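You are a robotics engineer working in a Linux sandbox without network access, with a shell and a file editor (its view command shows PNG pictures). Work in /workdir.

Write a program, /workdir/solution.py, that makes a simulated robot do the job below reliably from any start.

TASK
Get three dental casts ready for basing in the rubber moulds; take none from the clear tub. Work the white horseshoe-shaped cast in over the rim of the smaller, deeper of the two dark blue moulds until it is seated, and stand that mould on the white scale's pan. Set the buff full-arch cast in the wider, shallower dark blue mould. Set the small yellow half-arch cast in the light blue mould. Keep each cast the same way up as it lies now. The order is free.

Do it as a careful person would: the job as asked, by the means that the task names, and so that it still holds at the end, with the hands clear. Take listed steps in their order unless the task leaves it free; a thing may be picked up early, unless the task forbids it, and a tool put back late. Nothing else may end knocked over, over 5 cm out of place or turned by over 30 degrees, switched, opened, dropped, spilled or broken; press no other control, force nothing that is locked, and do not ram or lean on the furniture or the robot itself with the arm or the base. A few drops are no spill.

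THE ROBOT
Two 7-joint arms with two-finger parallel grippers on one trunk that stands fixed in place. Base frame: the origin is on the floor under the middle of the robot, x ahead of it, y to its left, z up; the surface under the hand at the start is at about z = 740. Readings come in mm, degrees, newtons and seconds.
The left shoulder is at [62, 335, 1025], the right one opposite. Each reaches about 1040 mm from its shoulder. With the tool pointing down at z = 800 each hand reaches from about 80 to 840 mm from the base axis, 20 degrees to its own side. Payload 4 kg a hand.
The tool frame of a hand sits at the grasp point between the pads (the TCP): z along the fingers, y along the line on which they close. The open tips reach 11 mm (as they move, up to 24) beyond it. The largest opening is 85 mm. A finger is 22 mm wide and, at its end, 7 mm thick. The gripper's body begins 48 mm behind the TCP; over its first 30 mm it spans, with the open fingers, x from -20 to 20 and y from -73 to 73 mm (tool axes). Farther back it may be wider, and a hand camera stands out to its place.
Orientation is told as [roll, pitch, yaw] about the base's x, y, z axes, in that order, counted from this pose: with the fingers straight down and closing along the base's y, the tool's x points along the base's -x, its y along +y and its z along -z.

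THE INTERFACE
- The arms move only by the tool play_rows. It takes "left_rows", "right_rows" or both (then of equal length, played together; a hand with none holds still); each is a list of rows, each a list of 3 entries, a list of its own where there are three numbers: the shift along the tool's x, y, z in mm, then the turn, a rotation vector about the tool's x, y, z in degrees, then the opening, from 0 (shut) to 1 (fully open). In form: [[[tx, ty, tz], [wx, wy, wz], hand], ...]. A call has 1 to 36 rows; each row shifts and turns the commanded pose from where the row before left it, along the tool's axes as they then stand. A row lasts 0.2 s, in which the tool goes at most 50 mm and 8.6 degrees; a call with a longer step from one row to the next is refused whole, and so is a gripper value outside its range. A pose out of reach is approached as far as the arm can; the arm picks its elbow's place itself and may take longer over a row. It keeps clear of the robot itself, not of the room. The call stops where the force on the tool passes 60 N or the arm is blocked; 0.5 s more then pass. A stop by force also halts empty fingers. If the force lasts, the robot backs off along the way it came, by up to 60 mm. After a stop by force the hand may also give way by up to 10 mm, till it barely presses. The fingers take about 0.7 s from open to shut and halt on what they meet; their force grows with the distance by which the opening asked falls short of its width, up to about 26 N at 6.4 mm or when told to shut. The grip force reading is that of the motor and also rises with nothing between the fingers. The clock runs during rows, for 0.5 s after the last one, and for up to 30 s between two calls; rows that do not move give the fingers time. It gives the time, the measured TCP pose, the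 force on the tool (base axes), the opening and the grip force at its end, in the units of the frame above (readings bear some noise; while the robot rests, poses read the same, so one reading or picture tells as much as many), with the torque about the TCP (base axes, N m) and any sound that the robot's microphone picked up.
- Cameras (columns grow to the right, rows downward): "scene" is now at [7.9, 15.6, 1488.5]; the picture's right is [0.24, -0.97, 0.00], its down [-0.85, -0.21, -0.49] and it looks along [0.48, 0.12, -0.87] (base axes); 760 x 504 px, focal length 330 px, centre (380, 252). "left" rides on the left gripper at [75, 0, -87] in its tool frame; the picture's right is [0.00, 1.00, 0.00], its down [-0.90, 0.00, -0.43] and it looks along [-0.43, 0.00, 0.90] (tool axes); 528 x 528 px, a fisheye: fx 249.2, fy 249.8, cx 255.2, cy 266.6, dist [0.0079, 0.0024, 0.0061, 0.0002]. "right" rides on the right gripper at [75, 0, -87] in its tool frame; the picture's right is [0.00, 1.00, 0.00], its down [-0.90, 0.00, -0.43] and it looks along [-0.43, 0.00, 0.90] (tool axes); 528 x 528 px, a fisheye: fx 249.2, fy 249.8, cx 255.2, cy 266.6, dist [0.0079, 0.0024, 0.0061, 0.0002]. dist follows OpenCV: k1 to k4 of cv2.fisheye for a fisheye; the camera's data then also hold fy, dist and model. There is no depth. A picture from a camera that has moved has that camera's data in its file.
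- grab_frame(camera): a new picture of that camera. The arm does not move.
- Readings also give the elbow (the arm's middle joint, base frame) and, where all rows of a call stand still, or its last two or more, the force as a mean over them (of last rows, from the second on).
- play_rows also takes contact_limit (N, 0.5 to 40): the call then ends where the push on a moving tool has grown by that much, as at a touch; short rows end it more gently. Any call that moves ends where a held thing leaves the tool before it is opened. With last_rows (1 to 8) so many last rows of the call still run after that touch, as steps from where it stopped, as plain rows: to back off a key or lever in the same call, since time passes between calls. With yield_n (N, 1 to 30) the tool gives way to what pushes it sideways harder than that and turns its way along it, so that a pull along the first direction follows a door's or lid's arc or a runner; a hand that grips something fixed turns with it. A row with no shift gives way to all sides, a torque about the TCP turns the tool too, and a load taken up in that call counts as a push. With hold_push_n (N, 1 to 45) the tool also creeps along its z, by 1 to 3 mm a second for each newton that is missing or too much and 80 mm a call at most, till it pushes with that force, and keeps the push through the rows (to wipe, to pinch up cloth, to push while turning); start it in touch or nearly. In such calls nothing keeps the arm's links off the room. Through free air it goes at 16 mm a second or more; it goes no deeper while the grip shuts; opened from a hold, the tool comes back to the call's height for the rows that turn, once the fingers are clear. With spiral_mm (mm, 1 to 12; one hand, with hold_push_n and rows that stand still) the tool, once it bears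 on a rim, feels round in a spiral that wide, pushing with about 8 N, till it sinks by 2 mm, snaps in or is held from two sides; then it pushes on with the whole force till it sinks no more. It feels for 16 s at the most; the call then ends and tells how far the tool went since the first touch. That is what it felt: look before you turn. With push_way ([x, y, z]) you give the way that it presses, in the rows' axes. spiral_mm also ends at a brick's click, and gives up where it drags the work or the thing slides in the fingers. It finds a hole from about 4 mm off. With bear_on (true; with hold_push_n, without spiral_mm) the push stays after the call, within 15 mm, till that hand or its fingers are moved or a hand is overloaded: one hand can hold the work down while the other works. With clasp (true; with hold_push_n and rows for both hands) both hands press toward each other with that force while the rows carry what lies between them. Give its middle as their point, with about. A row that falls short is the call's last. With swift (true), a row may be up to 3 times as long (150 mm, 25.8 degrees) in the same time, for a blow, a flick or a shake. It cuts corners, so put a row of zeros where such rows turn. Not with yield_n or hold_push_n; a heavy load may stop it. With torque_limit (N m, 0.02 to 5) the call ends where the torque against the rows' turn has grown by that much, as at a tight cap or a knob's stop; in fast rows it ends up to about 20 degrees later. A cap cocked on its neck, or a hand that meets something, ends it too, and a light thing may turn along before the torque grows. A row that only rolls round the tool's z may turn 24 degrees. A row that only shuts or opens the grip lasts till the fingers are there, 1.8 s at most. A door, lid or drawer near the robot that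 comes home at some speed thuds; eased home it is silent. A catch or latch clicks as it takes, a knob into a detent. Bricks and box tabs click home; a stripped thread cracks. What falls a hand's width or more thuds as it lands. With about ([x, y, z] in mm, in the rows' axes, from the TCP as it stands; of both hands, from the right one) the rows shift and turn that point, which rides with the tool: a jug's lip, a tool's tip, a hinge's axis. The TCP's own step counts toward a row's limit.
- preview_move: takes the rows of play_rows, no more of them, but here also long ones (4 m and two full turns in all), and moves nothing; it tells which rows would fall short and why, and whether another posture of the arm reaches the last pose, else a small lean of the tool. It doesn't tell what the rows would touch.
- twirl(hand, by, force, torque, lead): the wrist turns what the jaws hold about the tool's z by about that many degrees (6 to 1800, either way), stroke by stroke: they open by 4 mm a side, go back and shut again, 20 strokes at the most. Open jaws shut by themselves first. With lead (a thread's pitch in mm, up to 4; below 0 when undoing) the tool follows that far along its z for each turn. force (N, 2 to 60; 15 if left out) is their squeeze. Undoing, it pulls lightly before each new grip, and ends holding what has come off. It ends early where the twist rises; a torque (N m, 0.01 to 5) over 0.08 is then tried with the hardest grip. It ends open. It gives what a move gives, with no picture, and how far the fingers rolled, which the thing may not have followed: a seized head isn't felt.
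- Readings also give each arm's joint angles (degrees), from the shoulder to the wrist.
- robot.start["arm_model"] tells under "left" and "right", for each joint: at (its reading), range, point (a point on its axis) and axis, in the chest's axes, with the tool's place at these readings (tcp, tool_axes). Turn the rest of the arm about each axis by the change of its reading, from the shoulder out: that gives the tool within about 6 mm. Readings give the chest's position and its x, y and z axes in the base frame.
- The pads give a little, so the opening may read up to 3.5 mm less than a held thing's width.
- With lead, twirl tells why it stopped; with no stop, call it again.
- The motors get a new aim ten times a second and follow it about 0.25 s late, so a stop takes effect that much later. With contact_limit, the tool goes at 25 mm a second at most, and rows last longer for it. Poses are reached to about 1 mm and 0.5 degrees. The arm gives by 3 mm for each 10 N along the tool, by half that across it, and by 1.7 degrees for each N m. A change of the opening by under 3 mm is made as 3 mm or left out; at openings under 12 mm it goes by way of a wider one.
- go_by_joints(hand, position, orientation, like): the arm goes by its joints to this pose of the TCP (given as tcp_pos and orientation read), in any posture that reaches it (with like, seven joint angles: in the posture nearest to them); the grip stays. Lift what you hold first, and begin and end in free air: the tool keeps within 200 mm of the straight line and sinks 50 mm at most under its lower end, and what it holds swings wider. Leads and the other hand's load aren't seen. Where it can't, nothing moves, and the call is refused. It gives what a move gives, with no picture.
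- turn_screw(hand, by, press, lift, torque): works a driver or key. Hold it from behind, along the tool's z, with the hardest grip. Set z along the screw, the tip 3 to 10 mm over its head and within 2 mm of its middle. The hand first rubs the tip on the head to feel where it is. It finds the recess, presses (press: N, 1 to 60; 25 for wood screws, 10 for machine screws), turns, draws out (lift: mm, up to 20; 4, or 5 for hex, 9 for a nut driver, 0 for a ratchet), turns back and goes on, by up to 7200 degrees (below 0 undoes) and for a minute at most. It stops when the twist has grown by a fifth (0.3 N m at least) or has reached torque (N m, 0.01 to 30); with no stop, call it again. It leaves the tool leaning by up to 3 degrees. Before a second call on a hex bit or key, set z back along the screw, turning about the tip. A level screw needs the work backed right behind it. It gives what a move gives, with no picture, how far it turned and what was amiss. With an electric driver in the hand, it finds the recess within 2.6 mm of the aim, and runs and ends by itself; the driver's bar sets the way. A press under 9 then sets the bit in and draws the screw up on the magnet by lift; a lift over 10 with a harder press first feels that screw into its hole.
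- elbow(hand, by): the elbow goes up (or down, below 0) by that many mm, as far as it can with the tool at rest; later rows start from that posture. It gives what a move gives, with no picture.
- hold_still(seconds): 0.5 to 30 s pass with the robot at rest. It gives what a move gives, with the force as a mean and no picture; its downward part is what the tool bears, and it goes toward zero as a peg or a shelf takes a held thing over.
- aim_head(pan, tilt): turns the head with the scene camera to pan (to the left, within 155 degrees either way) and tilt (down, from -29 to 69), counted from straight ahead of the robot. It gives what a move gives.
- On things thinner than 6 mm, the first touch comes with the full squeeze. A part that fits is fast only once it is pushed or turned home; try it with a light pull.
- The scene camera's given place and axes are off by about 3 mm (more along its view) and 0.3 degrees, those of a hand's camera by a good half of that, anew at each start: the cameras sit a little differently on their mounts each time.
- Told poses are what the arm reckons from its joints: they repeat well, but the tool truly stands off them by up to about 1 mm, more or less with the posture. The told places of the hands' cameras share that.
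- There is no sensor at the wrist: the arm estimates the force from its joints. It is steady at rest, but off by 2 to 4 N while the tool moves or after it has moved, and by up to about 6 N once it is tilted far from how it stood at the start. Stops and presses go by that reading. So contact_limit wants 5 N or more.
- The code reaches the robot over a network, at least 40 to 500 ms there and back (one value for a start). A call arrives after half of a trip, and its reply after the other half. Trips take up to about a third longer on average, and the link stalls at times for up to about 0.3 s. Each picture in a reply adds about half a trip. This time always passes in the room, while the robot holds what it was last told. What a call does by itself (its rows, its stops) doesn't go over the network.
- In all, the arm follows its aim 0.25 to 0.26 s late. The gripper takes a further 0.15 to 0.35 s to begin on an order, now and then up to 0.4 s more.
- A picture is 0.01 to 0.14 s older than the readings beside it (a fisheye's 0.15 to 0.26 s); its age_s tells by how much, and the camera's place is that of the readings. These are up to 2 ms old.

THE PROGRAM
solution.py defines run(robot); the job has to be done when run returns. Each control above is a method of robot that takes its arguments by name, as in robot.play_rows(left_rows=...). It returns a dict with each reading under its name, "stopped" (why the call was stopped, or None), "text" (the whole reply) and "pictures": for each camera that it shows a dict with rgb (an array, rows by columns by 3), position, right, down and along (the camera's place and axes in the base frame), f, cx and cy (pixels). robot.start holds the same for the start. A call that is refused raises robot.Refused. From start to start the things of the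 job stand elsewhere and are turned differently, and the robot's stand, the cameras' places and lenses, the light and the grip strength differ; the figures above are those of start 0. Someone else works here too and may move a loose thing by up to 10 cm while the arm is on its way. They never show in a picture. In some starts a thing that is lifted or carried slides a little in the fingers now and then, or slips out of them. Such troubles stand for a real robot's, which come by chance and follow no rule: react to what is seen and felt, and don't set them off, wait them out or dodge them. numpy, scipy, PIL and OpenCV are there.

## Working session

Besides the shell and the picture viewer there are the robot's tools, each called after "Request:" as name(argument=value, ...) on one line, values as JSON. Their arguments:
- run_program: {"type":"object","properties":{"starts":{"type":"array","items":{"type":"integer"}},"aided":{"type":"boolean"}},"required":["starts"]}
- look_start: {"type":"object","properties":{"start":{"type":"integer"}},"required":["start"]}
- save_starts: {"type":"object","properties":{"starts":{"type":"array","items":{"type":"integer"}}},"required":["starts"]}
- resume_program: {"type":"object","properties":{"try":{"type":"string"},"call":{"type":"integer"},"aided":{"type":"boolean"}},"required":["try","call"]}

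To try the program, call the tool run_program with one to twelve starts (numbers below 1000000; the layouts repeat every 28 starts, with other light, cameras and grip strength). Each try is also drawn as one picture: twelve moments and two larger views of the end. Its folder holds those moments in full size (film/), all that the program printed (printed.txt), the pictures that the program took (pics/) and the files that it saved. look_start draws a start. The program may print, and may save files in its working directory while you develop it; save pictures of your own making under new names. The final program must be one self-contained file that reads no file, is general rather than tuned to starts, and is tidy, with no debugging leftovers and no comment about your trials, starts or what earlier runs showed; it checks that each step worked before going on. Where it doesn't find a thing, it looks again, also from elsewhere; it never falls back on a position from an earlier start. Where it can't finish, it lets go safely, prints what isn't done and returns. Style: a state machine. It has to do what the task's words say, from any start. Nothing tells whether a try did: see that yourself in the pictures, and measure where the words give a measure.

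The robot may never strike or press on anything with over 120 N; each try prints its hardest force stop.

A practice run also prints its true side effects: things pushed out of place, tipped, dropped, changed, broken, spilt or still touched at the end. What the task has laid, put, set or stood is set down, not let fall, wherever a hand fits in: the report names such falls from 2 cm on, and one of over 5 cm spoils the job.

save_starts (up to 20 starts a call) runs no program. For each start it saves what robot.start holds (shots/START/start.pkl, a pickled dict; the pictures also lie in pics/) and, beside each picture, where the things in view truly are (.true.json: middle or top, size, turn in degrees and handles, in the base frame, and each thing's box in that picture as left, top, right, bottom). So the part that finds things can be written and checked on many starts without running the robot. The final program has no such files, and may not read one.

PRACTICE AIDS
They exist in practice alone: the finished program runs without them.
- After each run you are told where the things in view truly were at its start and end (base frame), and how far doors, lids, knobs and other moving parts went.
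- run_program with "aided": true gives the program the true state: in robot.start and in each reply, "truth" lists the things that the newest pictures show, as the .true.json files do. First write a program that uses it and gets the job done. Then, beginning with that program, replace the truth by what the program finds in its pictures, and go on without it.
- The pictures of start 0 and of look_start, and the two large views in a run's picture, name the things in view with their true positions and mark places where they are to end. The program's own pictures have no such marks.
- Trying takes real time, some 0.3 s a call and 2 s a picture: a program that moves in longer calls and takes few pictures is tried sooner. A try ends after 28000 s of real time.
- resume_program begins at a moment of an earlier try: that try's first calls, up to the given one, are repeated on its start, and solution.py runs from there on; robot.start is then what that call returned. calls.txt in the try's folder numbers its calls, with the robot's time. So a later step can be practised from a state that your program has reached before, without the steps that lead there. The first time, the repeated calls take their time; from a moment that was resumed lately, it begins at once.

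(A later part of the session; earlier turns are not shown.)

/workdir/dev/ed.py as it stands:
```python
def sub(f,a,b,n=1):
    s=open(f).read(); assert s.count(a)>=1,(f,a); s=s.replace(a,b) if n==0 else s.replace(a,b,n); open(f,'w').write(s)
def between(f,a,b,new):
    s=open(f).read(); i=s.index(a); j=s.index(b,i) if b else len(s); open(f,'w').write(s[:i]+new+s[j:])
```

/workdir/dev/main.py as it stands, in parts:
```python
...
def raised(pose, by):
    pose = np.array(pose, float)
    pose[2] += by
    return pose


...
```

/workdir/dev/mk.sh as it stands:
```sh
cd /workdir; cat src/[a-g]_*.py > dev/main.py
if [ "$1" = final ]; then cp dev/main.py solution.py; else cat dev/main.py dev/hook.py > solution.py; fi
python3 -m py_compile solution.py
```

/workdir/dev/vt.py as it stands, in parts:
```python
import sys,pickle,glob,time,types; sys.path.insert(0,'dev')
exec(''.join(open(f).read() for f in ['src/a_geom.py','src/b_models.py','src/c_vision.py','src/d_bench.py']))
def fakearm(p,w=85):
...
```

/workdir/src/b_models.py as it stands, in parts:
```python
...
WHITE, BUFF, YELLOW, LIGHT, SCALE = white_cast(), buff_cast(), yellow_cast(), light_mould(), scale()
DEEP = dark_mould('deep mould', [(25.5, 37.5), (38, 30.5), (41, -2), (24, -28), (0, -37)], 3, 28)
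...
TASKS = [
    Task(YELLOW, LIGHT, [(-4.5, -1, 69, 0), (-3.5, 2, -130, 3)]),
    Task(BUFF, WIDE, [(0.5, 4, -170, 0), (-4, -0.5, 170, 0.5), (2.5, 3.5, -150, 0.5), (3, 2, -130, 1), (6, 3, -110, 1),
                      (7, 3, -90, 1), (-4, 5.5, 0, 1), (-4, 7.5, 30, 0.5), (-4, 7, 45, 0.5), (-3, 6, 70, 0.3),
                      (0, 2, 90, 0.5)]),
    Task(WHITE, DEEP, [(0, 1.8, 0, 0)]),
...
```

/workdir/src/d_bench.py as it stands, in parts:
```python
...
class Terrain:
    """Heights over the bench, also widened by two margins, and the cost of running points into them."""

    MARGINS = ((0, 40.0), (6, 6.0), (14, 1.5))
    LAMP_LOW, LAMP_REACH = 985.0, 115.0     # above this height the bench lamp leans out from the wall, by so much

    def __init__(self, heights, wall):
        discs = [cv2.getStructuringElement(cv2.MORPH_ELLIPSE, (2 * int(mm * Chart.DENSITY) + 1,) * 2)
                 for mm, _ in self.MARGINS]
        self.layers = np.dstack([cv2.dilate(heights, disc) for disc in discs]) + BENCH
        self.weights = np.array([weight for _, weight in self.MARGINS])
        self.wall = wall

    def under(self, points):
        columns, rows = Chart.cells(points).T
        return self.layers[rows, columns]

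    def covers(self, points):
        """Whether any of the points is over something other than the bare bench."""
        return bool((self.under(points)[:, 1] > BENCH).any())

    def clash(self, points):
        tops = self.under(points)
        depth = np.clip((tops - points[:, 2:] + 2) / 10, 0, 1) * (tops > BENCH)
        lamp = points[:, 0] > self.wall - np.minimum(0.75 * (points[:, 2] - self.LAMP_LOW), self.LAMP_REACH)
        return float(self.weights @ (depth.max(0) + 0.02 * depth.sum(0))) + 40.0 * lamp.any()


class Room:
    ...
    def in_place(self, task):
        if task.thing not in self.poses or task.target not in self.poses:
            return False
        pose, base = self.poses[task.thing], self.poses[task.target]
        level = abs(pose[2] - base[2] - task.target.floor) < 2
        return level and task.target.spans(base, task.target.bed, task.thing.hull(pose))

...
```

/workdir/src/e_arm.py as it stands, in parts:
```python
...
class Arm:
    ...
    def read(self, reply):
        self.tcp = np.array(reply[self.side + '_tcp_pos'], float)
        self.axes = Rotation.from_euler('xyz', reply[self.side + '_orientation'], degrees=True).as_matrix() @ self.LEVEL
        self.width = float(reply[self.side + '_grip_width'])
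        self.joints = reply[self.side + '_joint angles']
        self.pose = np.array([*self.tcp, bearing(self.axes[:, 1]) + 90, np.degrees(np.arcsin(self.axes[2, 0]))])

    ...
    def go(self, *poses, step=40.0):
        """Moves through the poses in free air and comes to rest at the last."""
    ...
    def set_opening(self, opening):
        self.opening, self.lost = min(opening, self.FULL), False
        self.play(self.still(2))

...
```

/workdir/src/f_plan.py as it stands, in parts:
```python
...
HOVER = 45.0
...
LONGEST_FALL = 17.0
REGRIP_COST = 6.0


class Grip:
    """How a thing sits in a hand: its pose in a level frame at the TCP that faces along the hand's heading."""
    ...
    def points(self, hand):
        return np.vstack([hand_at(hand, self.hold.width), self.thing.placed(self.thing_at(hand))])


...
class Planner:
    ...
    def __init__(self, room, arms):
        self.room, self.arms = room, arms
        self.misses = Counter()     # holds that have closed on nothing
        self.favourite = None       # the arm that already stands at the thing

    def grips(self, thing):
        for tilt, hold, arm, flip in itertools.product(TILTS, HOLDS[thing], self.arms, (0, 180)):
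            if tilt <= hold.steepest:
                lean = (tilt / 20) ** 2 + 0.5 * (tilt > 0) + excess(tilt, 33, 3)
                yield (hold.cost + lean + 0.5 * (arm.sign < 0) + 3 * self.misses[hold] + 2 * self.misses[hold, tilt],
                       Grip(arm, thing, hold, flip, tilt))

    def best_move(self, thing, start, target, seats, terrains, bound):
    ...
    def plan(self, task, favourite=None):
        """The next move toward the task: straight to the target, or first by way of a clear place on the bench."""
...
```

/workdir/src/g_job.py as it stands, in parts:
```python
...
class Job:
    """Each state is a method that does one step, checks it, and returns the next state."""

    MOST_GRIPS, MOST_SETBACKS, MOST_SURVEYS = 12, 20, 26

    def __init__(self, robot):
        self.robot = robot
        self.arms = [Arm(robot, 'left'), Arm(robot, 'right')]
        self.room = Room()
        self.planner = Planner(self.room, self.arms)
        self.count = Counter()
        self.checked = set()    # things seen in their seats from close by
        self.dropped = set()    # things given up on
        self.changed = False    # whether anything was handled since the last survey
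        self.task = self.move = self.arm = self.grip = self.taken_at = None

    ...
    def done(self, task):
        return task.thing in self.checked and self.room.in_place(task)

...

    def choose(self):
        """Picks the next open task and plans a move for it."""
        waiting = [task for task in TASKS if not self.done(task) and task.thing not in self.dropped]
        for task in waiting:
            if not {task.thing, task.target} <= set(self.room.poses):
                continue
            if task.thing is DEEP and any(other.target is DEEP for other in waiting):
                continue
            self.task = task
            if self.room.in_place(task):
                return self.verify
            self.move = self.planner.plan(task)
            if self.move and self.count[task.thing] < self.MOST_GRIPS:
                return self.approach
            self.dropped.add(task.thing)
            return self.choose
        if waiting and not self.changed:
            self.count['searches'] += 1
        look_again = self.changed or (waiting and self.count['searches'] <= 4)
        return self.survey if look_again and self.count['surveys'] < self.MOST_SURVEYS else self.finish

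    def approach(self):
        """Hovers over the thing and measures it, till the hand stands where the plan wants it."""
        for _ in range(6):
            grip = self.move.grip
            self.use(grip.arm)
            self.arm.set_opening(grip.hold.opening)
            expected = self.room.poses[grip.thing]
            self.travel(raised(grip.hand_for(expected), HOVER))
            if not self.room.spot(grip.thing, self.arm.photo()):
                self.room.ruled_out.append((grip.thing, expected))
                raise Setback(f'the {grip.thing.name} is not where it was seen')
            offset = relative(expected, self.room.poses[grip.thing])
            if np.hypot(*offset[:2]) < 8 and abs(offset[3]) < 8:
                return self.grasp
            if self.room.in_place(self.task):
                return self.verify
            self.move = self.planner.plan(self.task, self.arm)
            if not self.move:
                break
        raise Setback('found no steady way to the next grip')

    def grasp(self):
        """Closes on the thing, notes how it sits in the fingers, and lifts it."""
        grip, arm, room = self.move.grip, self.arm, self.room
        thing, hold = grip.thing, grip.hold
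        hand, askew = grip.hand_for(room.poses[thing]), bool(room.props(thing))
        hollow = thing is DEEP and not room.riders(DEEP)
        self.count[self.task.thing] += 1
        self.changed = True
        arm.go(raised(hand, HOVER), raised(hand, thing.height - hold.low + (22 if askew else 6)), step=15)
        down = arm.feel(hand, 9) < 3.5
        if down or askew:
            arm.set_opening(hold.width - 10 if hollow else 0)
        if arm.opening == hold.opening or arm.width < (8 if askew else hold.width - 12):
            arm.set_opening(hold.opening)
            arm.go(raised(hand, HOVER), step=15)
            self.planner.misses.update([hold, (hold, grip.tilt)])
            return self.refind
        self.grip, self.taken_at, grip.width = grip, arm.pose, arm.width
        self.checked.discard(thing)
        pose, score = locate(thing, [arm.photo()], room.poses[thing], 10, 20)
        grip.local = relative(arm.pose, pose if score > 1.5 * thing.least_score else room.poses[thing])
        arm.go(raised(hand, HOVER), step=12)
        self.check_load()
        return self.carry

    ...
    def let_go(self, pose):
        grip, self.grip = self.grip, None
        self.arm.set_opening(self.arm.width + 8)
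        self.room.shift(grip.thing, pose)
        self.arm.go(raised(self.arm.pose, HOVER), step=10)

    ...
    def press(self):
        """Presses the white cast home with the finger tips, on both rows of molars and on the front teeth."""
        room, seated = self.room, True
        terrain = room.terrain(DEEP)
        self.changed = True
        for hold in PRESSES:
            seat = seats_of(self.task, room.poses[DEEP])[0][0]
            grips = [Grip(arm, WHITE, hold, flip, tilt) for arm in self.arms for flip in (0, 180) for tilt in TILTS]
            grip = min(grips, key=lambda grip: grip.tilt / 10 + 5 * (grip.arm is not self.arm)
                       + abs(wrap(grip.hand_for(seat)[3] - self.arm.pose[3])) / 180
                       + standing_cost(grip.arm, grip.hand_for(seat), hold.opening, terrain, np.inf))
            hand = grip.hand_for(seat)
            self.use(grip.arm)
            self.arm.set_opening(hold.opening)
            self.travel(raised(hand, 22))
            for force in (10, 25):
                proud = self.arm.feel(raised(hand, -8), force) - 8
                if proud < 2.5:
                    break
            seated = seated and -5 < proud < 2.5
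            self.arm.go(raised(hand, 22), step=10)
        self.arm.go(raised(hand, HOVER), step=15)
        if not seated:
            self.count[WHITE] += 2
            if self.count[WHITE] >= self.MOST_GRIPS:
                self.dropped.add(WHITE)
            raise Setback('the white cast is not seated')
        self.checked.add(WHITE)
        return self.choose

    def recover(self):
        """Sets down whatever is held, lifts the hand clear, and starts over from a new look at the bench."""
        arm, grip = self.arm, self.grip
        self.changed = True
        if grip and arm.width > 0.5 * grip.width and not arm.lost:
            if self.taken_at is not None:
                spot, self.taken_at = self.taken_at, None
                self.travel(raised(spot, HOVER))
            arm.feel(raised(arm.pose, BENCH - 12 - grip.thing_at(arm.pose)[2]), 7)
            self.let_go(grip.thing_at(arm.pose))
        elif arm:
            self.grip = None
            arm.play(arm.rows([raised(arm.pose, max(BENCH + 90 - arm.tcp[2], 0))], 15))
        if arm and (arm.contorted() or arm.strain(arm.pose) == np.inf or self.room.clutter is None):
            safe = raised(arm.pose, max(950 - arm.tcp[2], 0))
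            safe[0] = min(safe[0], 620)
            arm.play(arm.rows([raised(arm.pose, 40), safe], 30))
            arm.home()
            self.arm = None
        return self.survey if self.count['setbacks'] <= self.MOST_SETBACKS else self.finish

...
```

```bash
cd /workdir && python3 - <<'E'
exec(open('dev/ed.py').read())
f='src/d_bench.py'
sub(f,"""    LAMP_LOW, LAMP_REACH = 985.0, 115.0     # above this height the bench lamp leans out from the wall, by so much
""","""    # The bench lamp: left of this y and above this z it leans out from the wall, by up to so much.
    LAMP_SIDE, LAMP_LOW, LAMP_REACH = 245.0, 955.0, 162.0
""")
sub(f,"""        lamp = points[:, 0] > self.wall - np.minimum(0.75 * (points[:, 2] - self.LAMP_LOW), self.LAMP_REACH)
        return float(self.weights @ (depth.max(0) + 0.02 * depth.sum(0))) + 40.0 * lamp.any()""",
"""        x, y, z = points.T
        lamp = (y > self.LAMP_SIDE) & (x > self.wall - np.minimum(0.75 * (z - self.LAMP_LOW), self.LAMP_REACH))
        return float(self.weights @ (depth.max(0) + 0.02 * depth.sum(0))) + 100.0 * lamp.any()""")
f='src/f_plan.py'
sub(f,"""        self.misses = Counter()     # holds that have closed on nothing
""","""        self.misses = Counter()     # how often each hold and each tilt has failed
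""")
sub(f,"""                yield (hold.cost + lean + 0.5 * (arm.sign < 0) + 3 * self.misses[hold] + 2 * self.misses[hold, tilt],
                       Grip(arm, thing, hold, flip, tilt))
""","""                doubt = 2 * (self.misses[hold] + self.misses[thing, arm, tilt])
                yield hold.cost + lean + doubt + 0.5 * (arm.sign < 0), Grip(arm, thing, hold, flip, tilt)

    def distrust(self, grip):
        self.misses.update([grip.hold, (grip.thing, grip.arm, grip.tilt)])
""")
f='src/g_job.py'
between(f,"    def choose(self):","    def approach(self):",'''    def choose(self):
        """Picks the next open task and plans a move for it. A cramped one waits: the others may make room."""
        waiting = [task for task in TASKS if not self.done(task) and self.count[task.thing] < self.MOST_TRIES]
        options = []
        for task in waiting:
            if not {task.thing, task.target} <= set(self.room.poses):
                continue
            if task.thing is DEEP and any(other.target is DEEP for other in waiting):
                continue
            if self.room.in_place(task):
                self.task = task
                self.count[task.thing] += 1
                return self.verify
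            move = self.planner.plan(task)
            if move:
                options.append((move, task))
                if move.cost < EASY_COST:
                    break
        if options:
            self.move, self.task = min(options, key=lambda option: option[0].cost)
            self.count[self.task.thing] += 1
            return self.approach
        if waiting and not self.changed:
            self.count['searches'] += 1
        look_again = self.changed or (waiting and self.count['searches'] <= 4)
        return self.survey if look_again and self.count['surveys'] < self.MOST_SURVEYS else self.finish

''')
sub(f,"MOST_GRIPS, MOST_SETBACKS","MOST_TRIES, MOST_SETBACKS")
sub(f,"        self.dropped = set()    # things given up on\n","")
sub(f,"        self.count[self.task.thing] += 1\n        self.changed = True\n        arm.go(raised(hand, HOVER), raised","        self.changed = True\n        arm.go(raised(hand, HOVER), raised")
sub(f,"self.planner.misses.update([hold, (hold, grip.tilt)])","self.planner.distrust(grip)")
sub(f,"""            if self.count[WHITE] >= self.MOST_GRIPS:
                self.dropped.add(WHITE)
""","")
sub(f,"self.arm.set_opening(self.arm.width + 8)","self.arm.set_opening(max(self.arm.width, grip.hold.width) + 8)")
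sub(f,"""        arm, grip = self.arm, self.grip
        self.changed = True
""","""        arm, grip = self.arm, self.grip
        self.changed = True
        if self.move and self.move.grip:
            self.planner.distrust(self.move.grip)
        self.move = None
""")
sub('src/f_plan.py',"REGRIP_COST = 6.0\n","REGRIP_COST = 6.0\nEASY_COST = 15.0\n")
E
sh dev/mk.sh && python3 dev/t4.py
```

```text
0 y:L0/0=4 b:L18/22=4 w:L0/0=3 d:R0/90=0
1 y:L0/0=1 b:L10/22=1 w:L10/90=11~(1s) w:L0/0=1 d:L25/90=2
2 y:R0/0=2 b:L10/130=1 w:L0/0=2 d:L0/90=0
3 y:L0/0=1 b:L35/22=6 w:L0/0=9~(1s) w:L18/0=3 d:L18/90=3
4 y:L0/0=2 b:L10/-14=1 w:L0/0=4 d:R10/90=1
5 y:L0/0=1 b:L30/130=4 w:L0/0=1 d:R0/90=1
6 y:L0/0=1 b:L18/150=2 w:L0/0=3 d:R0/90=1
7 y:R0/0=2 b:L0/22=0 w:L0/0=2 d:R0/90=0
8 y:L0/0=1 b:L25/-14=4 w:L0/0=1 d:R18/90=2
9 y:L0/0=1 b:L25/22=2 w:L0/0=4 d:R0/90=1
10 y:L0/0=6 b:L30/-14=5 w:L0/0=1 d:R0/90=0
11 y:L10/0=4 b:L25/-14=3 w:L0/0=2 d:L10/90=1
12 y:R0/0=2 b:L18/22=2 w:L0/0=2 d:R0/90=0
13 y:L10/0=5 b:L30/22=55 w:L0/0=1 d:R0/90=0
14 y:L0/0=1 b:L18/22=2 w:L0/0=1 d:R25/90=3
15 y:L0/0=1 b:L25/22=32 w:L0/90=12~(1s) w:R10/0=3 d:R0/90=0
16 y:L0/0=1 b:L0/130=1 w:L0/0=3 d:R0/90=3
17 y:L0/0=56 b:L25/-14=4 w:L0/0=1 d:R18/90=2
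18 y:L0/0=3 b:L25/-14=4 w:L0/0=2 d:L0/90=0
19 y:L0/0=1 b:L0/60=10~(3s) b:R18/22=2 w:L0/0=5 d:L10/90=9
20 y:L0/0=1 b:R10/22=3 w:L10/0=4 d:L18/90=1
21 y:L0/0=1 b:L18/22=2 w:L0/0=3 d:R0/90=0
22 y:L0/0=1 b:L25/-14=5 w:L0/0=3 d:L18/90=1
23 y:L0/0=3 b:R35/-14=8 w:L0/0=1 d:R0/90=0
24 y:L0/0=1 b:L18/150=2 d:L10/90=9~(1s) w:R0/0=2 d:R0/90=0
25 y:R0/0=6 b:L25/150=3 w:L0/0=1 d:L0/90=0
26 y:L0/0=1 b:L25/150=12~(2s) b:R30/22=4 w:L0/0=1 d:R0/90=0
27 y:L0/0=2 b:L18/150=2 w:L0/0=6 d:L10/90=3
```

Request:
run_program(starts=[4,5,6,10,17,19,23,24,26], aided=true)

```text
start 4: the program ran to its end; ended at 399 s after 213 calls; force stops 0; side effects: none; picture: runs/020_start4/film.png
truly, at the start (base frame, mm): white lower cast middle [572.0, 240.0, 752.0], turned -69.0 degrees; medium base former middle [636.0, 120.0, 754.0], turned 64.0 degrees; kitchen scale pan top [608.0, -200.0, 758.0], turned -90.0 degrees; buff upper cast middle [763.0, 292.0, 754.0], turned -80.0 degrees; large base former middle [578.0, -37.0, 750.0], turned 14.0 degrees; numbered yellow part cast middle [407.0, 124.0, 751.0], turned 49.0 degrees; small base former middle [378.0, -133.0, 756.0], turned 97.0 degrees; hollow printed model middle [456.0, 393.0, 754.0], turned -90.0 degrees; white cast scrap middle [592.0, 456.0, 767.0], turned -66.0 degrees; yellow cast scrap middle [645.0, 424.0, 778.0], turned -130.0 degrees; yellow cast scrap middle [627.0, 446.0, 774.0], turned -121.0 degrees; blue impression tray middle [651.0, 472.0, 782.0], turned 139.0 degrees; yellow upper cast middle [635.0, 433.0, 757.0], turned 33.0 degrees; buff cast scrap middle [623.0, 467.0, 765.0], turned -144.0 degrees; yellow cast scrap middle [641.0, 495.0, 784.0], turned -157.0 degrees; yellow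 cast scrap middle [622.0, 494.0, 772.0], turned -146.0 degrees
truly, at the end (base frame, mm): white lower cast middle [593.0, -204.0, 773.0], turned 93.0 degrees; medium base former middle [595.0, -203.0, 772.0], turned 92.0 degrees; kitchen scale pan top [608.0, -200.0, 758.0], turned -90.0 degrees; buff upper cast middle [578.0, -33.0, 758.0], turned -157.0 degrees; large base former middle [578.0, -37.0, 750.0], turned 14.0 degrees; numbered yellow part cast middle [378.0, -136.0, 755.0], turned 168.0 degrees; small base former middle [375.0, -131.0, 756.0], turned 99.0 degrees; hollow printed model middle [456.0, 393.0, 754.0], turned -90.0 degrees; printed arch model middle [488.0, 512.0, 751.0], turned -90.0 degrees; collet ring middle [488.0, 644.0, 753.0], turned to 0.0 degrees (shut 0.0, open 60.0); handpiece middle [484.0, 648.0, 753.0], turned 53.0 degrees; white cast scrap middle [592.0, 456.0, 767.0], turned -66.0 degrees; kitchen scale tare button middle [504.0, -255.0, 759.0], slid to -0.0 (shut 0.0, open 2.0); yellow cast scrap middle [622.0, 494.0, 772.0], turned -146.0 degrees; yellow cast scrap middle [627.0, 446.0, 774.0], turned -121.0 degrees; buff cast scrap middle [623.0, 467.0, 765.0], turned -144.0 degrees
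truly, parts that move: collet ring turns from 0 (shut) to 60 (open) degrees: 0 at the start, 0 to 0 on the way, 0 at the end; kitchen scale tare button slides from 0 (shut) to 2 (open) mm: -0 at the start, -0 to -0 on the way, -0 at the end
Not done: the deep mould is not set in place on the scale.

start 5: the program ran to its end; ended at 219 s after 109 calls; force stops 0; side effects: none; picture: runs/020_start5/film.png
truly, at the start (base frame, mm): white lower cast middle [616.0, 159.0, 752.0], turned -16.0 degrees; medium base former middle [460.0, 233.0, 754.0], turned -9.0 degrees; kitchen scale pan top [608.0, -200.0, 758.0], turned -90.0 degrees; buff upper cast middle [760.0, 268.0, 754.0], turned 26.0 degrees; large base former middle [793.0, -91.0, 750.0], turned 71.0 degrees; numbered yellow part cast middle [413.0, 83.0, 751.0], turned -61.0 degrees; small base former middle [397.0, -73.0, 756.0], turned 3.0 degrees; kitchen scale middle [590.0, -200.0, 749.0], turned -90.0 degrees; hollow printed model middle [456.0, 393.0, 754.0], turned -90.0 degrees; kitchen scale tare button middle [504.0, -255.0, 759.0], slid to -0.0 (shut 0.0, open 2.0); yellow cast scrap middle [645.0, 424.0, 778.0], turned -130.0 degrees; white cast scrap middle [592.0, 456.0, 767.0], turned -66.0 degrees; yellow cast scrap middle [628.0, 445.0, 774.0], turned -121.0 degrees; blue impression tray middle [651.0, 471.0, 782.0], turned 139.0 degrees; yellow upper cast middle [635.0, 433.0, 757.0], turned 33.0 degrees; buff cast scrap middle [624.0, 467.0, 765.0], turned -144.0 degrees
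truly, at the end (base frame, mm): white lower cast middle [604.0, -201.0, 773.0], turned 90.0 degrees; medium base former middle [607.0, -201.0, 772.0], turned 90.0 degrees; kitchen scale pan top [608.0, -200.0, 758.0], turned -90.0 degrees; buff upper cast middle [790.0, -89.0, 758.0], turned -80.0 degrees; large base former middle [793.0, -91.0, 750.0], turned 71.0 degrees; numbered yellow part cast middle [394.0, -72.0, 755.0], turned 70.0 degrees; small base former middle [398.0, -71.0, 756.0], turned 2.0 degrees; hollow printed model middle [456.0, 393.0, 754.0], turned -90.0 degrees; printed arch model middle [488.0, 512.0, 751.0], turned -90.0 degrees; collet ring middle [488.0, 644.0, 753.0], turned to 0.0 degrees (shut 0.0, open 60.0); handpiece middle [484.0, 648.0, 753.0], turned 53.0 degrees; white cast scrap middle [592.0, 456.0, 767.0], turned -66.0 degrees; yellow cast scrap middle [622.0, 494.0, 772.0], turned -146.0 degrees; kitchen scale tare button middle [504.0, -255.0, 759.0], slid to -0.0 (shut 0.0, open 2.0); yellow cast scrap middle [628.0, 445.0, 774.0], turned -121.0 degrees; yellow cast scrap middle [641.0, 494.0, 784.0], turned -157.0 degrees
truly, parts that move: kitchen scale tare button slides from 0 (shut) to 2 (open) mm: -0 at the start, -0 to -0 on the way, -0 at the end; collet ring turns from 0 (shut) to 60 (open) degrees: 0 at the start, 0 to 0 on the way, 0 at the end
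Done: the three casts are in their moulds, and the deep mould stands on the scale.

start 6: the program ran to its end; ended at 256 s after 135 calls; force stops 0; side effects: none; picture: runs/020_start6/film.png
truly, at the start (base frame, mm): white lower cast middle [602.0, 245.0, 752.0], turned -34.0 degrees; medium base former middle [401.0, 262.0, 754.0], turned -177.0 degrees; kitchen scale pan top [608.0, -250.0, 758.0], turned -90.0 degrees; buff upper cast middle [761.0, 264.0, 754.0], turned 179.0 degrees; large base former middle [592.0, -62.0, 750.0], turned -6.0 degrees; numbered yellow part cast middle [454.0, 118.0, 751.0], turned 130.0 degrees; small base former middle [397.0, -201.0, 756.0], turned 15.0 degrees; white cast scrap middle [592.0, 406.0, 767.0], turned -66.0 degrees; blue impression tray middle [651.0, 421.0, 782.0], turned 139.0 degrees; yellow cast scrap middle [628.0, 395.0, 774.0], turned -121.0 degrees; yellow cast scrap middle [641.0, 444.0, 784.0], turned -157.0 degrees; yellow cast scrap middle [622.0, 444.0, 772.0], turned -146.0 degrees; yellow cast scrap middle [645.0, 374.0, 778.0], turned -130.0 degrees; buff cast scrap middle [623.0, 417.0, 765.0], turned -144.0 degrees; hollow printed model middle [456.0, 343.0, 754.0], turned -90.0 degrees; printed arch model middle [488.0, 462.0, 751.0], turned -90.0 degrees
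truly, at the end (base frame, mm): white lower cast middle [604.0, -251.0, 773.0], turned 91.0 degrees; medium base former middle [607.0, -251.0, 772.0], turned 90.0 degrees; kitchen scale pan top [608.0, -250.0, 758.0], turned -90.0 degrees; buff upper cast middle [594.0, -57.0, 758.0], turned -177.0 degrees; large base former middle [592.0, -62.0, 750.0], turned -6.0 degrees; numbered yellow part cast middle [395.0, -203.0, 755.0], turned 85.0 degrees; small base former middle [398.0, -200.0, 756.0], turned 16.0 degrees; printed arch model middle [488.0, 462.0, 751.0], turned -90.0 degrees; hollow printed model middle [456.0, 343.0, 754.0], turned -90.0 degrees; handpiece middle [484.0, 598.0, 753.0], turned 53.0 degrees; collet ring middle [488.0, 594.0, 753.0], turned to 0.0 degrees (shut 0.0, open 60.0); kitchen scale tare button middle [504.0, -305.0, 759.0], slid to -0.0 (shut 0.0, open 2.0); white cast scrap middle [592.0, 406.0, 767.0], turned -66.0 degrees; premolar denture tooth middle [523.0, 633.0, 743.0], turned -40.0 degrees; pink wax rod middle [528.0, 628.0, 742.0], turned -141.0 degrees; yellow cast scrap middle [622.0, 444.0, 772.0], turned -146.0 degrees
truly, parts that move: collet ring turns from 0 (shut) to 60 (open) degrees: 0 at the start, 0 to 0 on the way, 0 at the end; kitchen scale tare button slides from 0 (shut) to 2 (open) mm: -0 at the start, -0 to -0 on the way, -0 at the end
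Setback: the left arm was stopped: stopped in row 4 (left hand): the held thing left the tool; the commanded pose is now the measured one
Done: the three casts are in their moulds, and the deep mould stands on the scale.

start 10: the program ran to its end; ended at 216 s after 109 calls; force stops 0; side effects: none; picture: runs/020_start10/film.png
truly, at the start (base frame, mm): white lower cast middle [564.0, 365.0, 752.0], turned 3.0 degrees; medium base former middle [467.0, 209.0, 754.0], turned -1.0 degrees; kitchen scale pan top [608.0, -150.0, 758.0], turned -90.0 degrees; buff upper cast middle [797.0, 350.0, 754.0], turned -37.0 degrees; large base former middle [865.0, -23.0, 750.0], turned 170.0 degrees; numbered yellow part cast middle [375.0, 310.0, 751.0], turned -81.0 degrees; small base former middle [455.0, 67.0, 756.0], turned -104.0 degrees; hollow printed model middle [456.0, 443.0, 754.0], turned -90.0 degrees; white cast scrap middle [592.0, 506.0, 767.0], turned -66.0 degrees; yellow cast scrap middle [645.0, 474.0, 778.0], turned -130.0 degrees; yellow cast scrap middle [628.0, 495.0, 774.0], turned -121.0 degrees; blue impression tray middle [651.0, 521.0, 782.0], turned 139.0 degrees; kitchen scale tare button middle [504.0, -205.0, 759.0], slid to -0.0 (shut 0.0, open 2.0); buff cast scrap middle [624.0, 517.0, 765.0], turned -144.0 degrees; printed arch model middle [488.0, 562.0, 751.0], turned -90.0 degrees; yellow upper cast middle [635.0, 483.0, 757.0], turned 33.0 degrees
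truly, at the end (base frame, mm): white lower cast middle [602.0, -150.0, 773.0], turned 90.0 degrees; medium base former middle [605.0, -150.0, 772.0], turned 89.0 degrees; kitchen scale pan top [608.0, -150.0, 758.0], turned -90.0 degrees; buff upper cast middle [865.0, -25.0, 758.0], turned -102.0 degrees; large base former middle [865.0, -23.0, 750.0], turned 170.0 degrees; numbered yellow part cast middle [456.0, 73.0, 755.0], turned -30.0 degrees; small base former middle [456.0, 66.0, 756.0], turned -104.0 degrees; hollow printed model middle [456.0, 443.0, 754.0], turned -90.0 degrees; printed arch model middle [488.0, 562.0, 751.0], turned -90.0 degrees; white cast scrap middle [592.0, 506.0, 767.0], turned -66.0 degrees; handpiece middle [484.0, 698.0, 753.0], turned 53.0 degrees; yellow cast scrap middle [628.0, 495.0, 774.0], turned -121.0 degrees; yellow cast scrap middle [622.0, 544.0, 772.0], turned -146.0 degrees; blue impression tray middle [651.0, 521.0, 782.0], turned 139.0 degrees; yellow cast scrap middle [641.0, 544.0, 784.0], turned -157.0 degrees; yellow cast scrap middle [645.0, 474.0, 778.0], turned -130.0 degrees
truly, parts that move: kitchen scale tare button slides from 0 (shut) to 2 (open) mm: -0 at the start, -0 to -0 on the way, -0 at the end; collet ring turns from 0 (shut) to 60 (open) degrees: 0 at the start, 0 to 0 on the way, 0 at the end
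Done: the three casts are in their moulds, and the deep mould stands on the scale.

start 17: the program ran to its end; ended at 219 s after 109 calls; force stops 0; side effects: none; picture: runs/020_start17/film.png
truly, at the start (base frame, mm): white lower cast middle [490.0, 195.0, 752.0], turned 147.0 degrees; medium base former middle [637.0, 135.0, 754.0], turned 174.0 degrees; kitchen scale pan top [608.0, -200.0, 758.0], turned -90.0 degrees; buff upper cast middle [760.0, 290.0, 754.0], turned -55.0 degrees; large base former middle [796.0, -65.0, 750.0], turned -112.0 degrees; numbered yellow part cast middle [461.0, 333.0, 751.0], turned -111.0 degrees; small base former middle [602.0, -33.0, 756.0], turned 29.0 degrees; hollow printed model middle [456.0, 393.0, 754.0], turned -90.0 degrees; kitchen scale tare button middle [504.0, -255.0, 759.0], slid to -0.0 (shut 0.0, open 2.0); white cast scrap middle [592.0, 456.0, 767.0], turned -66.0 degrees; yellow cast scrap middle [645.0, 424.0, 778.0], turned -130.0 degrees; yellow cast scrap middle [628.0, 445.0, 774.0], turned -121.0 degrees; kitchen scale middle [590.0, -200.0, 749.0], turned -90.0 degrees; blue impression tray middle [651.0, 471.0, 782.0], turned 139.0 degrees; printed arch model middle [488.0, 512.0, 751.0], turned -90.0 degrees; yellow cast scrap middle [641.0, 494.0, 784.0], turned -157.0 degrees
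truly, at the end (base frame, mm): white lower cast middle [606.0, -198.0, 773.0], turned 103.0 degrees; medium base former middle [608.0, -197.0, 772.0], turned 107.0 degrees; kitchen scale pan top [608.0, -200.0, 758.0], turned -90.0 degrees; buff upper cast middle [801.0, -63.0, 758.0], turned -112.0 degrees; large base former middle [796.0, -65.0, 750.0], turned -112.0 degrees; numbered yellow part cast middle [595.0, -35.0, 755.0], turned 103.0 degrees; small base former middle [602.0, -32.0, 756.0], turned 29.0 degrees; hollow printed model middle [456.0, 393.0, 754.0], turned -90.0 degrees; printed arch model middle [488.0, 512.0, 751.0], turned -90.0 degrees; collet ring middle [488.0, 644.0, 753.0], turned to 0.0 degrees (shut 0.0, open 60.0); handpiece middle [484.0, 648.0, 753.0], turned 53.0 degrees; white cast scrap middle [592.0, 456.0, 767.0], turned -66.0 degrees; kitchen scale tare button middle [504.0, -255.0, 759.0], slid to -0.0 (shut 0.0, open 2.0); yellow cast scrap middle [622.0, 494.0, 772.0], turned -146.0 degrees; yellow cast scrap middle [628.0, 445.0, 774.0], turned -121.0 degrees; yellow cast scrap middle [641.0, 494.0, 784.0], turned -157.0 degrees
truly, parts that move: kitchen scale tare button slides from 0 (shut) to 2 (open) mm: -0 at the start, -0 to -0 on the way, -0 at the end; collet ring turns from 0 (shut) to 60 (open) degrees: 0 at the start, 0 to 0 on the way, 0 at the end
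Done: the three casts are in their moulds, and the deep mould stands on the scale.

start 19: the program ran to its end; ended at 347 s after 158 calls; force stops 0; side effects: none; picture: runs/020_start19/film.png
truly, at the start (base frame, mm): white lower cast middle [382.0, 226.0, 752.0], turned 78.0 degrees; medium base former middle [511.0, 316.0, 754.0], turned 173.0 degrees; kitchen scale pan top [608.0, -200.0, 758.0], turned -90.0 degrees; buff upper cast middle [652.0, 327.0, 754.0], turned -86.0 degrees; large base former middle [811.0, -124.0, 750.0], turned 59.0 degrees; numbered yellow part cast middle [472.0, 172.0, 751.0], turned 172.0 degrees; small base former middle [388.0, -87.0, 756.0], turned -71.0 degrees; hollow printed model middle [456.0, 393.0, 754.0], turned -90.0 degrees; white cast scrap middle [592.0, 456.0, 767.0], turned -66.0 degrees; printed arch model middle [488.0, 512.0, 751.0], turned -90.0 degrees; yellow cast scrap middle [645.0, 424.0, 778.0], turned -130.0 degrees; yellow cast scrap middle [628.0, 445.0, 774.0], turned -121.0 degrees; blue impression tray middle [651.0, 471.0, 782.0], turned 139.0 degrees; yellow upper cast middle [635.0, 433.0, 757.0], turned 33.0 degrees; yellow cast scrap middle [622.0, 494.0, 772.0], turned -146.0 degrees; yellow cast scrap middle [641.0, 494.0, 784.0], turned -157.0 degrees
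truly, at the end (base frame, mm): white lower cast middle [607.0, -200.0, 773.0], turned 134.0 degrees; medium base former middle [608.0, -199.0, 772.0], turned 134.0 degrees; kitchen scale pan top [608.0, -200.0, 758.0], turned -90.0 degrees; buff upper cast middle [805.0, -124.0, 758.0], turned 129.0 degrees; large base former middle [811.0, -124.0, 750.0], turned 59.0 degrees; numbered yellow part cast middle [392.0, -82.0, 755.0], turned -3.0 degrees; small base former middle [390.0, -87.0, 756.0], turned -73.0 degrees; hollow printed model middle [456.0, 393.0, 754.0], turned -90.0 degrees; printed arch model middle [488.0, 512.0, 751.0], turned -90.0 degrees; collet ring middle [488.0, 644.0, 753.0], turned to 0.0 degrees (shut 0.0, open 60.0); handpiece middle [484.0, 648.0, 753.0], turned 53.0 degrees; white cast scrap middle [592.0, 456.0, 767.0], turned -66.0 degrees; kitchen scale tare button middle [504.0, -255.0, 759.0], slid to -0.0 (shut 0.0, open 2.0); yellow cast scrap middle [622.0, 494.0, 772.0], turned -146.0 degrees; yellow cast scrap middle [628.0, 445.0, 774.0], turned -121.0 degrees; yellow cast scrap middle [641.0, 494.0, 784.0], turned -157.0 degrees
truly, parts that move: kitchen scale tare button slides from 0 (shut) to 2 (open) mm: -0 at the start, -0 to -0 on the way, -0 at the end; collet ring turns from 0 (shut) to 60 (open) degrees: 0 at the start, 0 to 0 on the way, 0 at the end
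Setback: the left arm was stopped: stopped in row 5 (left hand): the held thing left the tool; the commanded pose is now the measured one
Setback: the left arm was stopped: stopped in row 5 (left hand): the held thing left the tool; the commanded pose is now the measured one
Done: the three casts are in their moulds, and the deep mould stands on the scale.

start 23: the program ran to its end; ended at 240 s after 124 calls; force stops 0; side effects: none; picture: runs/020_start23/film.png
truly, at the start (base frame, mm): white lower cast middle [658.0, 109.0, 752.0], turned 7.0 degrees; medium base former middle [549.0, 120.0, 754.0], turned 40.0 degrees; kitchen scale pan top [608.0, -250.0, 758.0], turned -90.0 degrees; buff upper cast middle [804.0, 176.0, 754.0], turned -55.0 degrees; large base former middle [820.0, -169.0, 750.0], turned -124.0 degrees; numbered yellow part cast middle [455.0, 149.0, 751.0], turned 169.0 degrees; small base former middle [457.0, -73.0, 756.0], turned 86.0 degrees; kitchen scale tare button middle [504.0, -305.0, 759.0], slid to -0.0 (shut 0.0, open 2.0); kitchen scale middle [590.0, -250.0, 749.0], turned -90.0 degrees; hollow printed model middle [456.0, 343.0, 754.0], turned -90.0 degrees; yellow cast scrap middle [645.0, 374.0, 778.0], turned -130.0 degrees; yellow cast scrap middle [627.0, 396.0, 774.0], turned -121.0 degrees; white cast scrap middle [592.0, 406.0, 767.0], turned -66.0 degrees; blue impression tray middle [651.0, 422.0, 782.0], turned 139.0 degrees; yellow upper cast middle [635.0, 383.0, 757.0], turned 33.0 degrees; buff cast scrap middle [623.0, 417.0, 765.0], turned -144.0 degrees
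truly, at the end (base frame, mm): white lower cast middle [605.0, -249.0, 773.0], turned 91.0 degrees; medium base former middle [608.0, -250.0, 772.0], turned 90.0 degrees; kitchen scale pan top [608.0, -250.0, 758.0], turned -90.0 degrees; buff upper cast middle [823.0, -172.0, 758.0], turned -55.0 degrees; large base former middle [821.0, -169.0, 750.0], turned -124.0 degrees; numbered yellow part cast middle [456.0, -78.0, 755.0], turned 157.0 degrees; small base former middle [456.0, -73.0, 756.0], turned 85.0 degrees; printed arch model middle [488.0, 462.0, 751.0], turned -90.0 degrees; hollow printed model middle [456.0, 343.0, 754.0], turned -90.0 degrees; handpiece middle [484.0, 598.0, 753.0], turned 53.0 degrees; collet ring middle [488.0, 594.0, 753.0], turned to 0.0 degrees (shut 0.0, open 60.0); kitchen scale tare button middle [504.0, -305.0, 759.0], slid to -0.0 (shut 0.0, open 2.0); white cast scrap middle [592.0, 406.0, 767.0], turned -66.0 degrees; premolar denture tooth middle [522.0, 633.0, 743.0], turned -40.0 degrees; pink wax rod middle [528.0, 628.0, 742.0], turned -141.0 degrees; yellow cast scrap middle [622.0, 444.0, 772.0], turned -146.0 degrees
truly, parts that move: kitchen scale tare button slides from 0 (shut) to 2 (open) mm: -0 at the start, -0 to -0 on the way, -0 at the end; collet ring turns from 0 (shut) to 60 (open) degrees: 0 at the start, 0 to 0 on the way, 0 at the end
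Setback: the right arm was stopped: stopped in row 6 (right hand): the held thing left the tool; the commanded pose is now the measured one
Done: the three casts are in their moulds, and the deep mould stands on the scale.

start 24: the program ran to its end; ended at 275 s after 150 calls; force stops 0; side effects: none; picture: runs/020_start24/film.png
truly, at the start (base frame, mm): white lower cast middle [427.0, 234.0, 752.0], turned -109.0 degrees; medium base former middle [743.0, 133.0, 754.0], turned -167.0 degrees; kitchen scale pan top [658.0, -200.0, 758.0], turned -90.0 degrees; buff upper cast middle [856.0, 389.0, 754.0], turned -74.0 degrees; large base former middle [565.0, -36.0, 750.0], turned -20.0 degrees; numbered yellow part cast middle [598.0, 155.0, 751.0], turned 160.0 degrees; small base former middle [448.0, -145.0, 756.0], turned 7.0 degrees; kitchen scale middle [640.0, -200.0, 749.0], turned -90.0 degrees; kitchen scale tare button middle [554.0, -255.0, 759.0], slid to -0.0 (shut 0.0, open 2.0); hollow printed model middle [506.0, 393.0, 754.0], turned -90.0 degrees; white cast scrap middle [642.0, 456.0, 767.0], turned -66.0 degrees; yellow cast scrap middle [695.0, 424.0, 778.0], turned -130.0 degrees; yellow cast scrap middle [677.0, 446.0, 774.0], turned -121.0 degrees; printed arch model middle [538.0, 512.0, 751.0], turned -90.0 degrees; yellow upper cast middle [685.0, 433.0, 757.0], turned 33.0 degrees; blue impression tray middle [701.0, 472.0, 782.0], turned 139.0 degrees
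truly, at the end (base frame, mm): white lower cast middle [656.0, -201.0, 773.0], turned 87.0 degrees; medium base former middle [658.0, -201.0, 772.0], turned 89.0 degrees; kitchen scale pan top [658.0, -200.0, 758.0], turned -90.0 degrees; buff upper cast middle [567.0, -32.0, 758.0], turned 170.0 degrees; large base former middle [565.0, -36.0, 750.0], turned -20.0 degrees; numbered yellow part cast middle [443.0, -145.0, 755.0], turned 74.0 degrees; small base former middle [449.0, -144.0, 756.0], turned 6.0 degrees; hollow printed model middle [506.0, 393.0, 754.0], turned -90.0 degrees; printed arch model middle [538.0, 512.0, 751.0], turned -90.0 degrees; handpiece middle [534.0, 648.0, 753.0], turned 53.0 degrees; collet ring middle [538.0, 644.0, 753.0], turned to 0.0 degrees (shut 0.0, open 60.0); white cast scrap middle [642.0, 456.0, 767.0], turned -66.0 degrees; kitchen scale tare button middle [554.0, -255.0, 759.0], slid to -0.0 (shut 0.0, open 2.0); yellow cast scrap middle [672.0, 494.0, 772.0], turned -146.0 degrees; premolar denture tooth middle [572.0, 683.0, 743.0], turned -40.0 degrees; pink wax rod middle [578.0, 678.0, 742.0], turned -141.0 degrees
truly, parts that move: kitchen scale tare button slides from 0 (shut) to 2 (open) mm: -0 at the start, -0 to -0 on the way, -0 at the end; collet ring turns from 0 (shut) to 60 (open) degrees: 0 at the start, 0 to 0 on the way, 0 at the end
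Setback: the right arm was stopped: stopped in row 5 (right hand): the held thing left the tool; the commanded pose is now the measured one
Done: the three casts are in their moulds, and the deep mould stands on the scale.

start 26: the program ran to its end; ended at 344 s after 152 calls; force stops 0; side effects: none; picture: runs/020_start26/film.png
truly, at the start (base frame, mm): white lower cast middle [644.0, 186.0, 752.0], turned 169.0 degrees; medium base former middle [475.0, 164.0, 754.0], turned -80.0 degrees; kitchen scale pan top [658.0, -250.0, 758.0], turned -90.0 degrees; buff upper cast middle [873.0, 323.0, 754.0], turned 129.0 degrees; large base former middle [882.0, -115.0, 750.0], turned 58.0 degrees; numbered yellow part cast middle [621.0, 88.0, 751.0], turned 22.0 degrees; small base former middle [485.0, -59.0, 756.0], turned -123.0 degrees; hollow printed model middle [506.0, 343.0, 754.0], turned -90.0 degrees; yellow cast scrap middle [695.0, 374.0, 778.0], turned -130.0 degrees; white cast scrap middle [642.0, 406.0, 767.0], turned -66.0 degrees; yellow cast scrap middle [678.0, 395.0, 774.0], turned -121.0 degrees; blue impression tray middle [701.0, 421.0, 782.0], turned 139.0 degrees; yellow upper cast middle [685.0, 383.0, 757.0], turned 33.0 degrees; kitchen scale tare button middle [554.0, -305.0, 759.0], slid to -0.0 (shut 0.0, open 2.0); buff cast scrap middle [673.0, 417.0, 765.0], turned -144.0 degrees; clear tub middle [704.0, 415.0, 774.0], turned -148.0 degrees
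truly, at the end (base frame, mm): white lower cast middle [659.0, -252.0, 773.0], turned 82.0 degrees; medium base former middle [658.0, -251.0, 772.0], turned 89.0 degrees; kitchen scale pan top [658.0, -250.0, 758.0], turned -90.0 degrees; buff upper cast middle [874.0, -117.0, 758.0], turned 88.0 degrees; large base former middle [882.0, -115.0, 750.0], turned 58.0 degrees; numbered yellow part cast middle [484.0, -56.0, 755.0], turned -50.0 degrees; small base former middle [486.0, -60.0, 756.0], turned -124.0 degrees; printed arch model middle [538.0, 462.0, 751.0], turned -90.0 degrees; hollow printed model middle [506.0, 343.0, 754.0], turned -90.0 degrees; handpiece middle [534.0, 598.0, 753.0], turned 53.0 degrees; collet ring middle [538.0, 594.0, 753.0], turned to 0.0 degrees (shut 0.0, open 60.0); kitchen scale tare button middle [554.0, -305.0, 759.0], slid to -0.0 (shut 0.0, open 2.0); premolar denture tooth middle [573.0, 633.0, 743.0], turned -40.0 degrees; pink wax rod middle [578.0, 628.0, 742.0], turned -141.0 degrees; white cast scrap middle [642.0, 406.0, 767.0], turned -66.0 degrees; yellow cast scrap middle [672.0, 444.0, 772.0], turned -146.0 degrees
truly, parts that move: kitchen scale tare button slides from 0 (shut) to 2 (open) mm: -0 at the start, -0 to -0 on the way, -0 at the end; collet ring turns from 0 (shut) to 60 (open) degrees: 0 at the start, 0 to 0 on the way, 0 at the end
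Setback: the left arm was stopped: stopped in row 12 (left hand): the held thing left the tool; the commanded pose is now the measured one
Setback: the white cast is not in the hand
Done: the three casts are in their moulds, and the deep mould stands on the scale.
```

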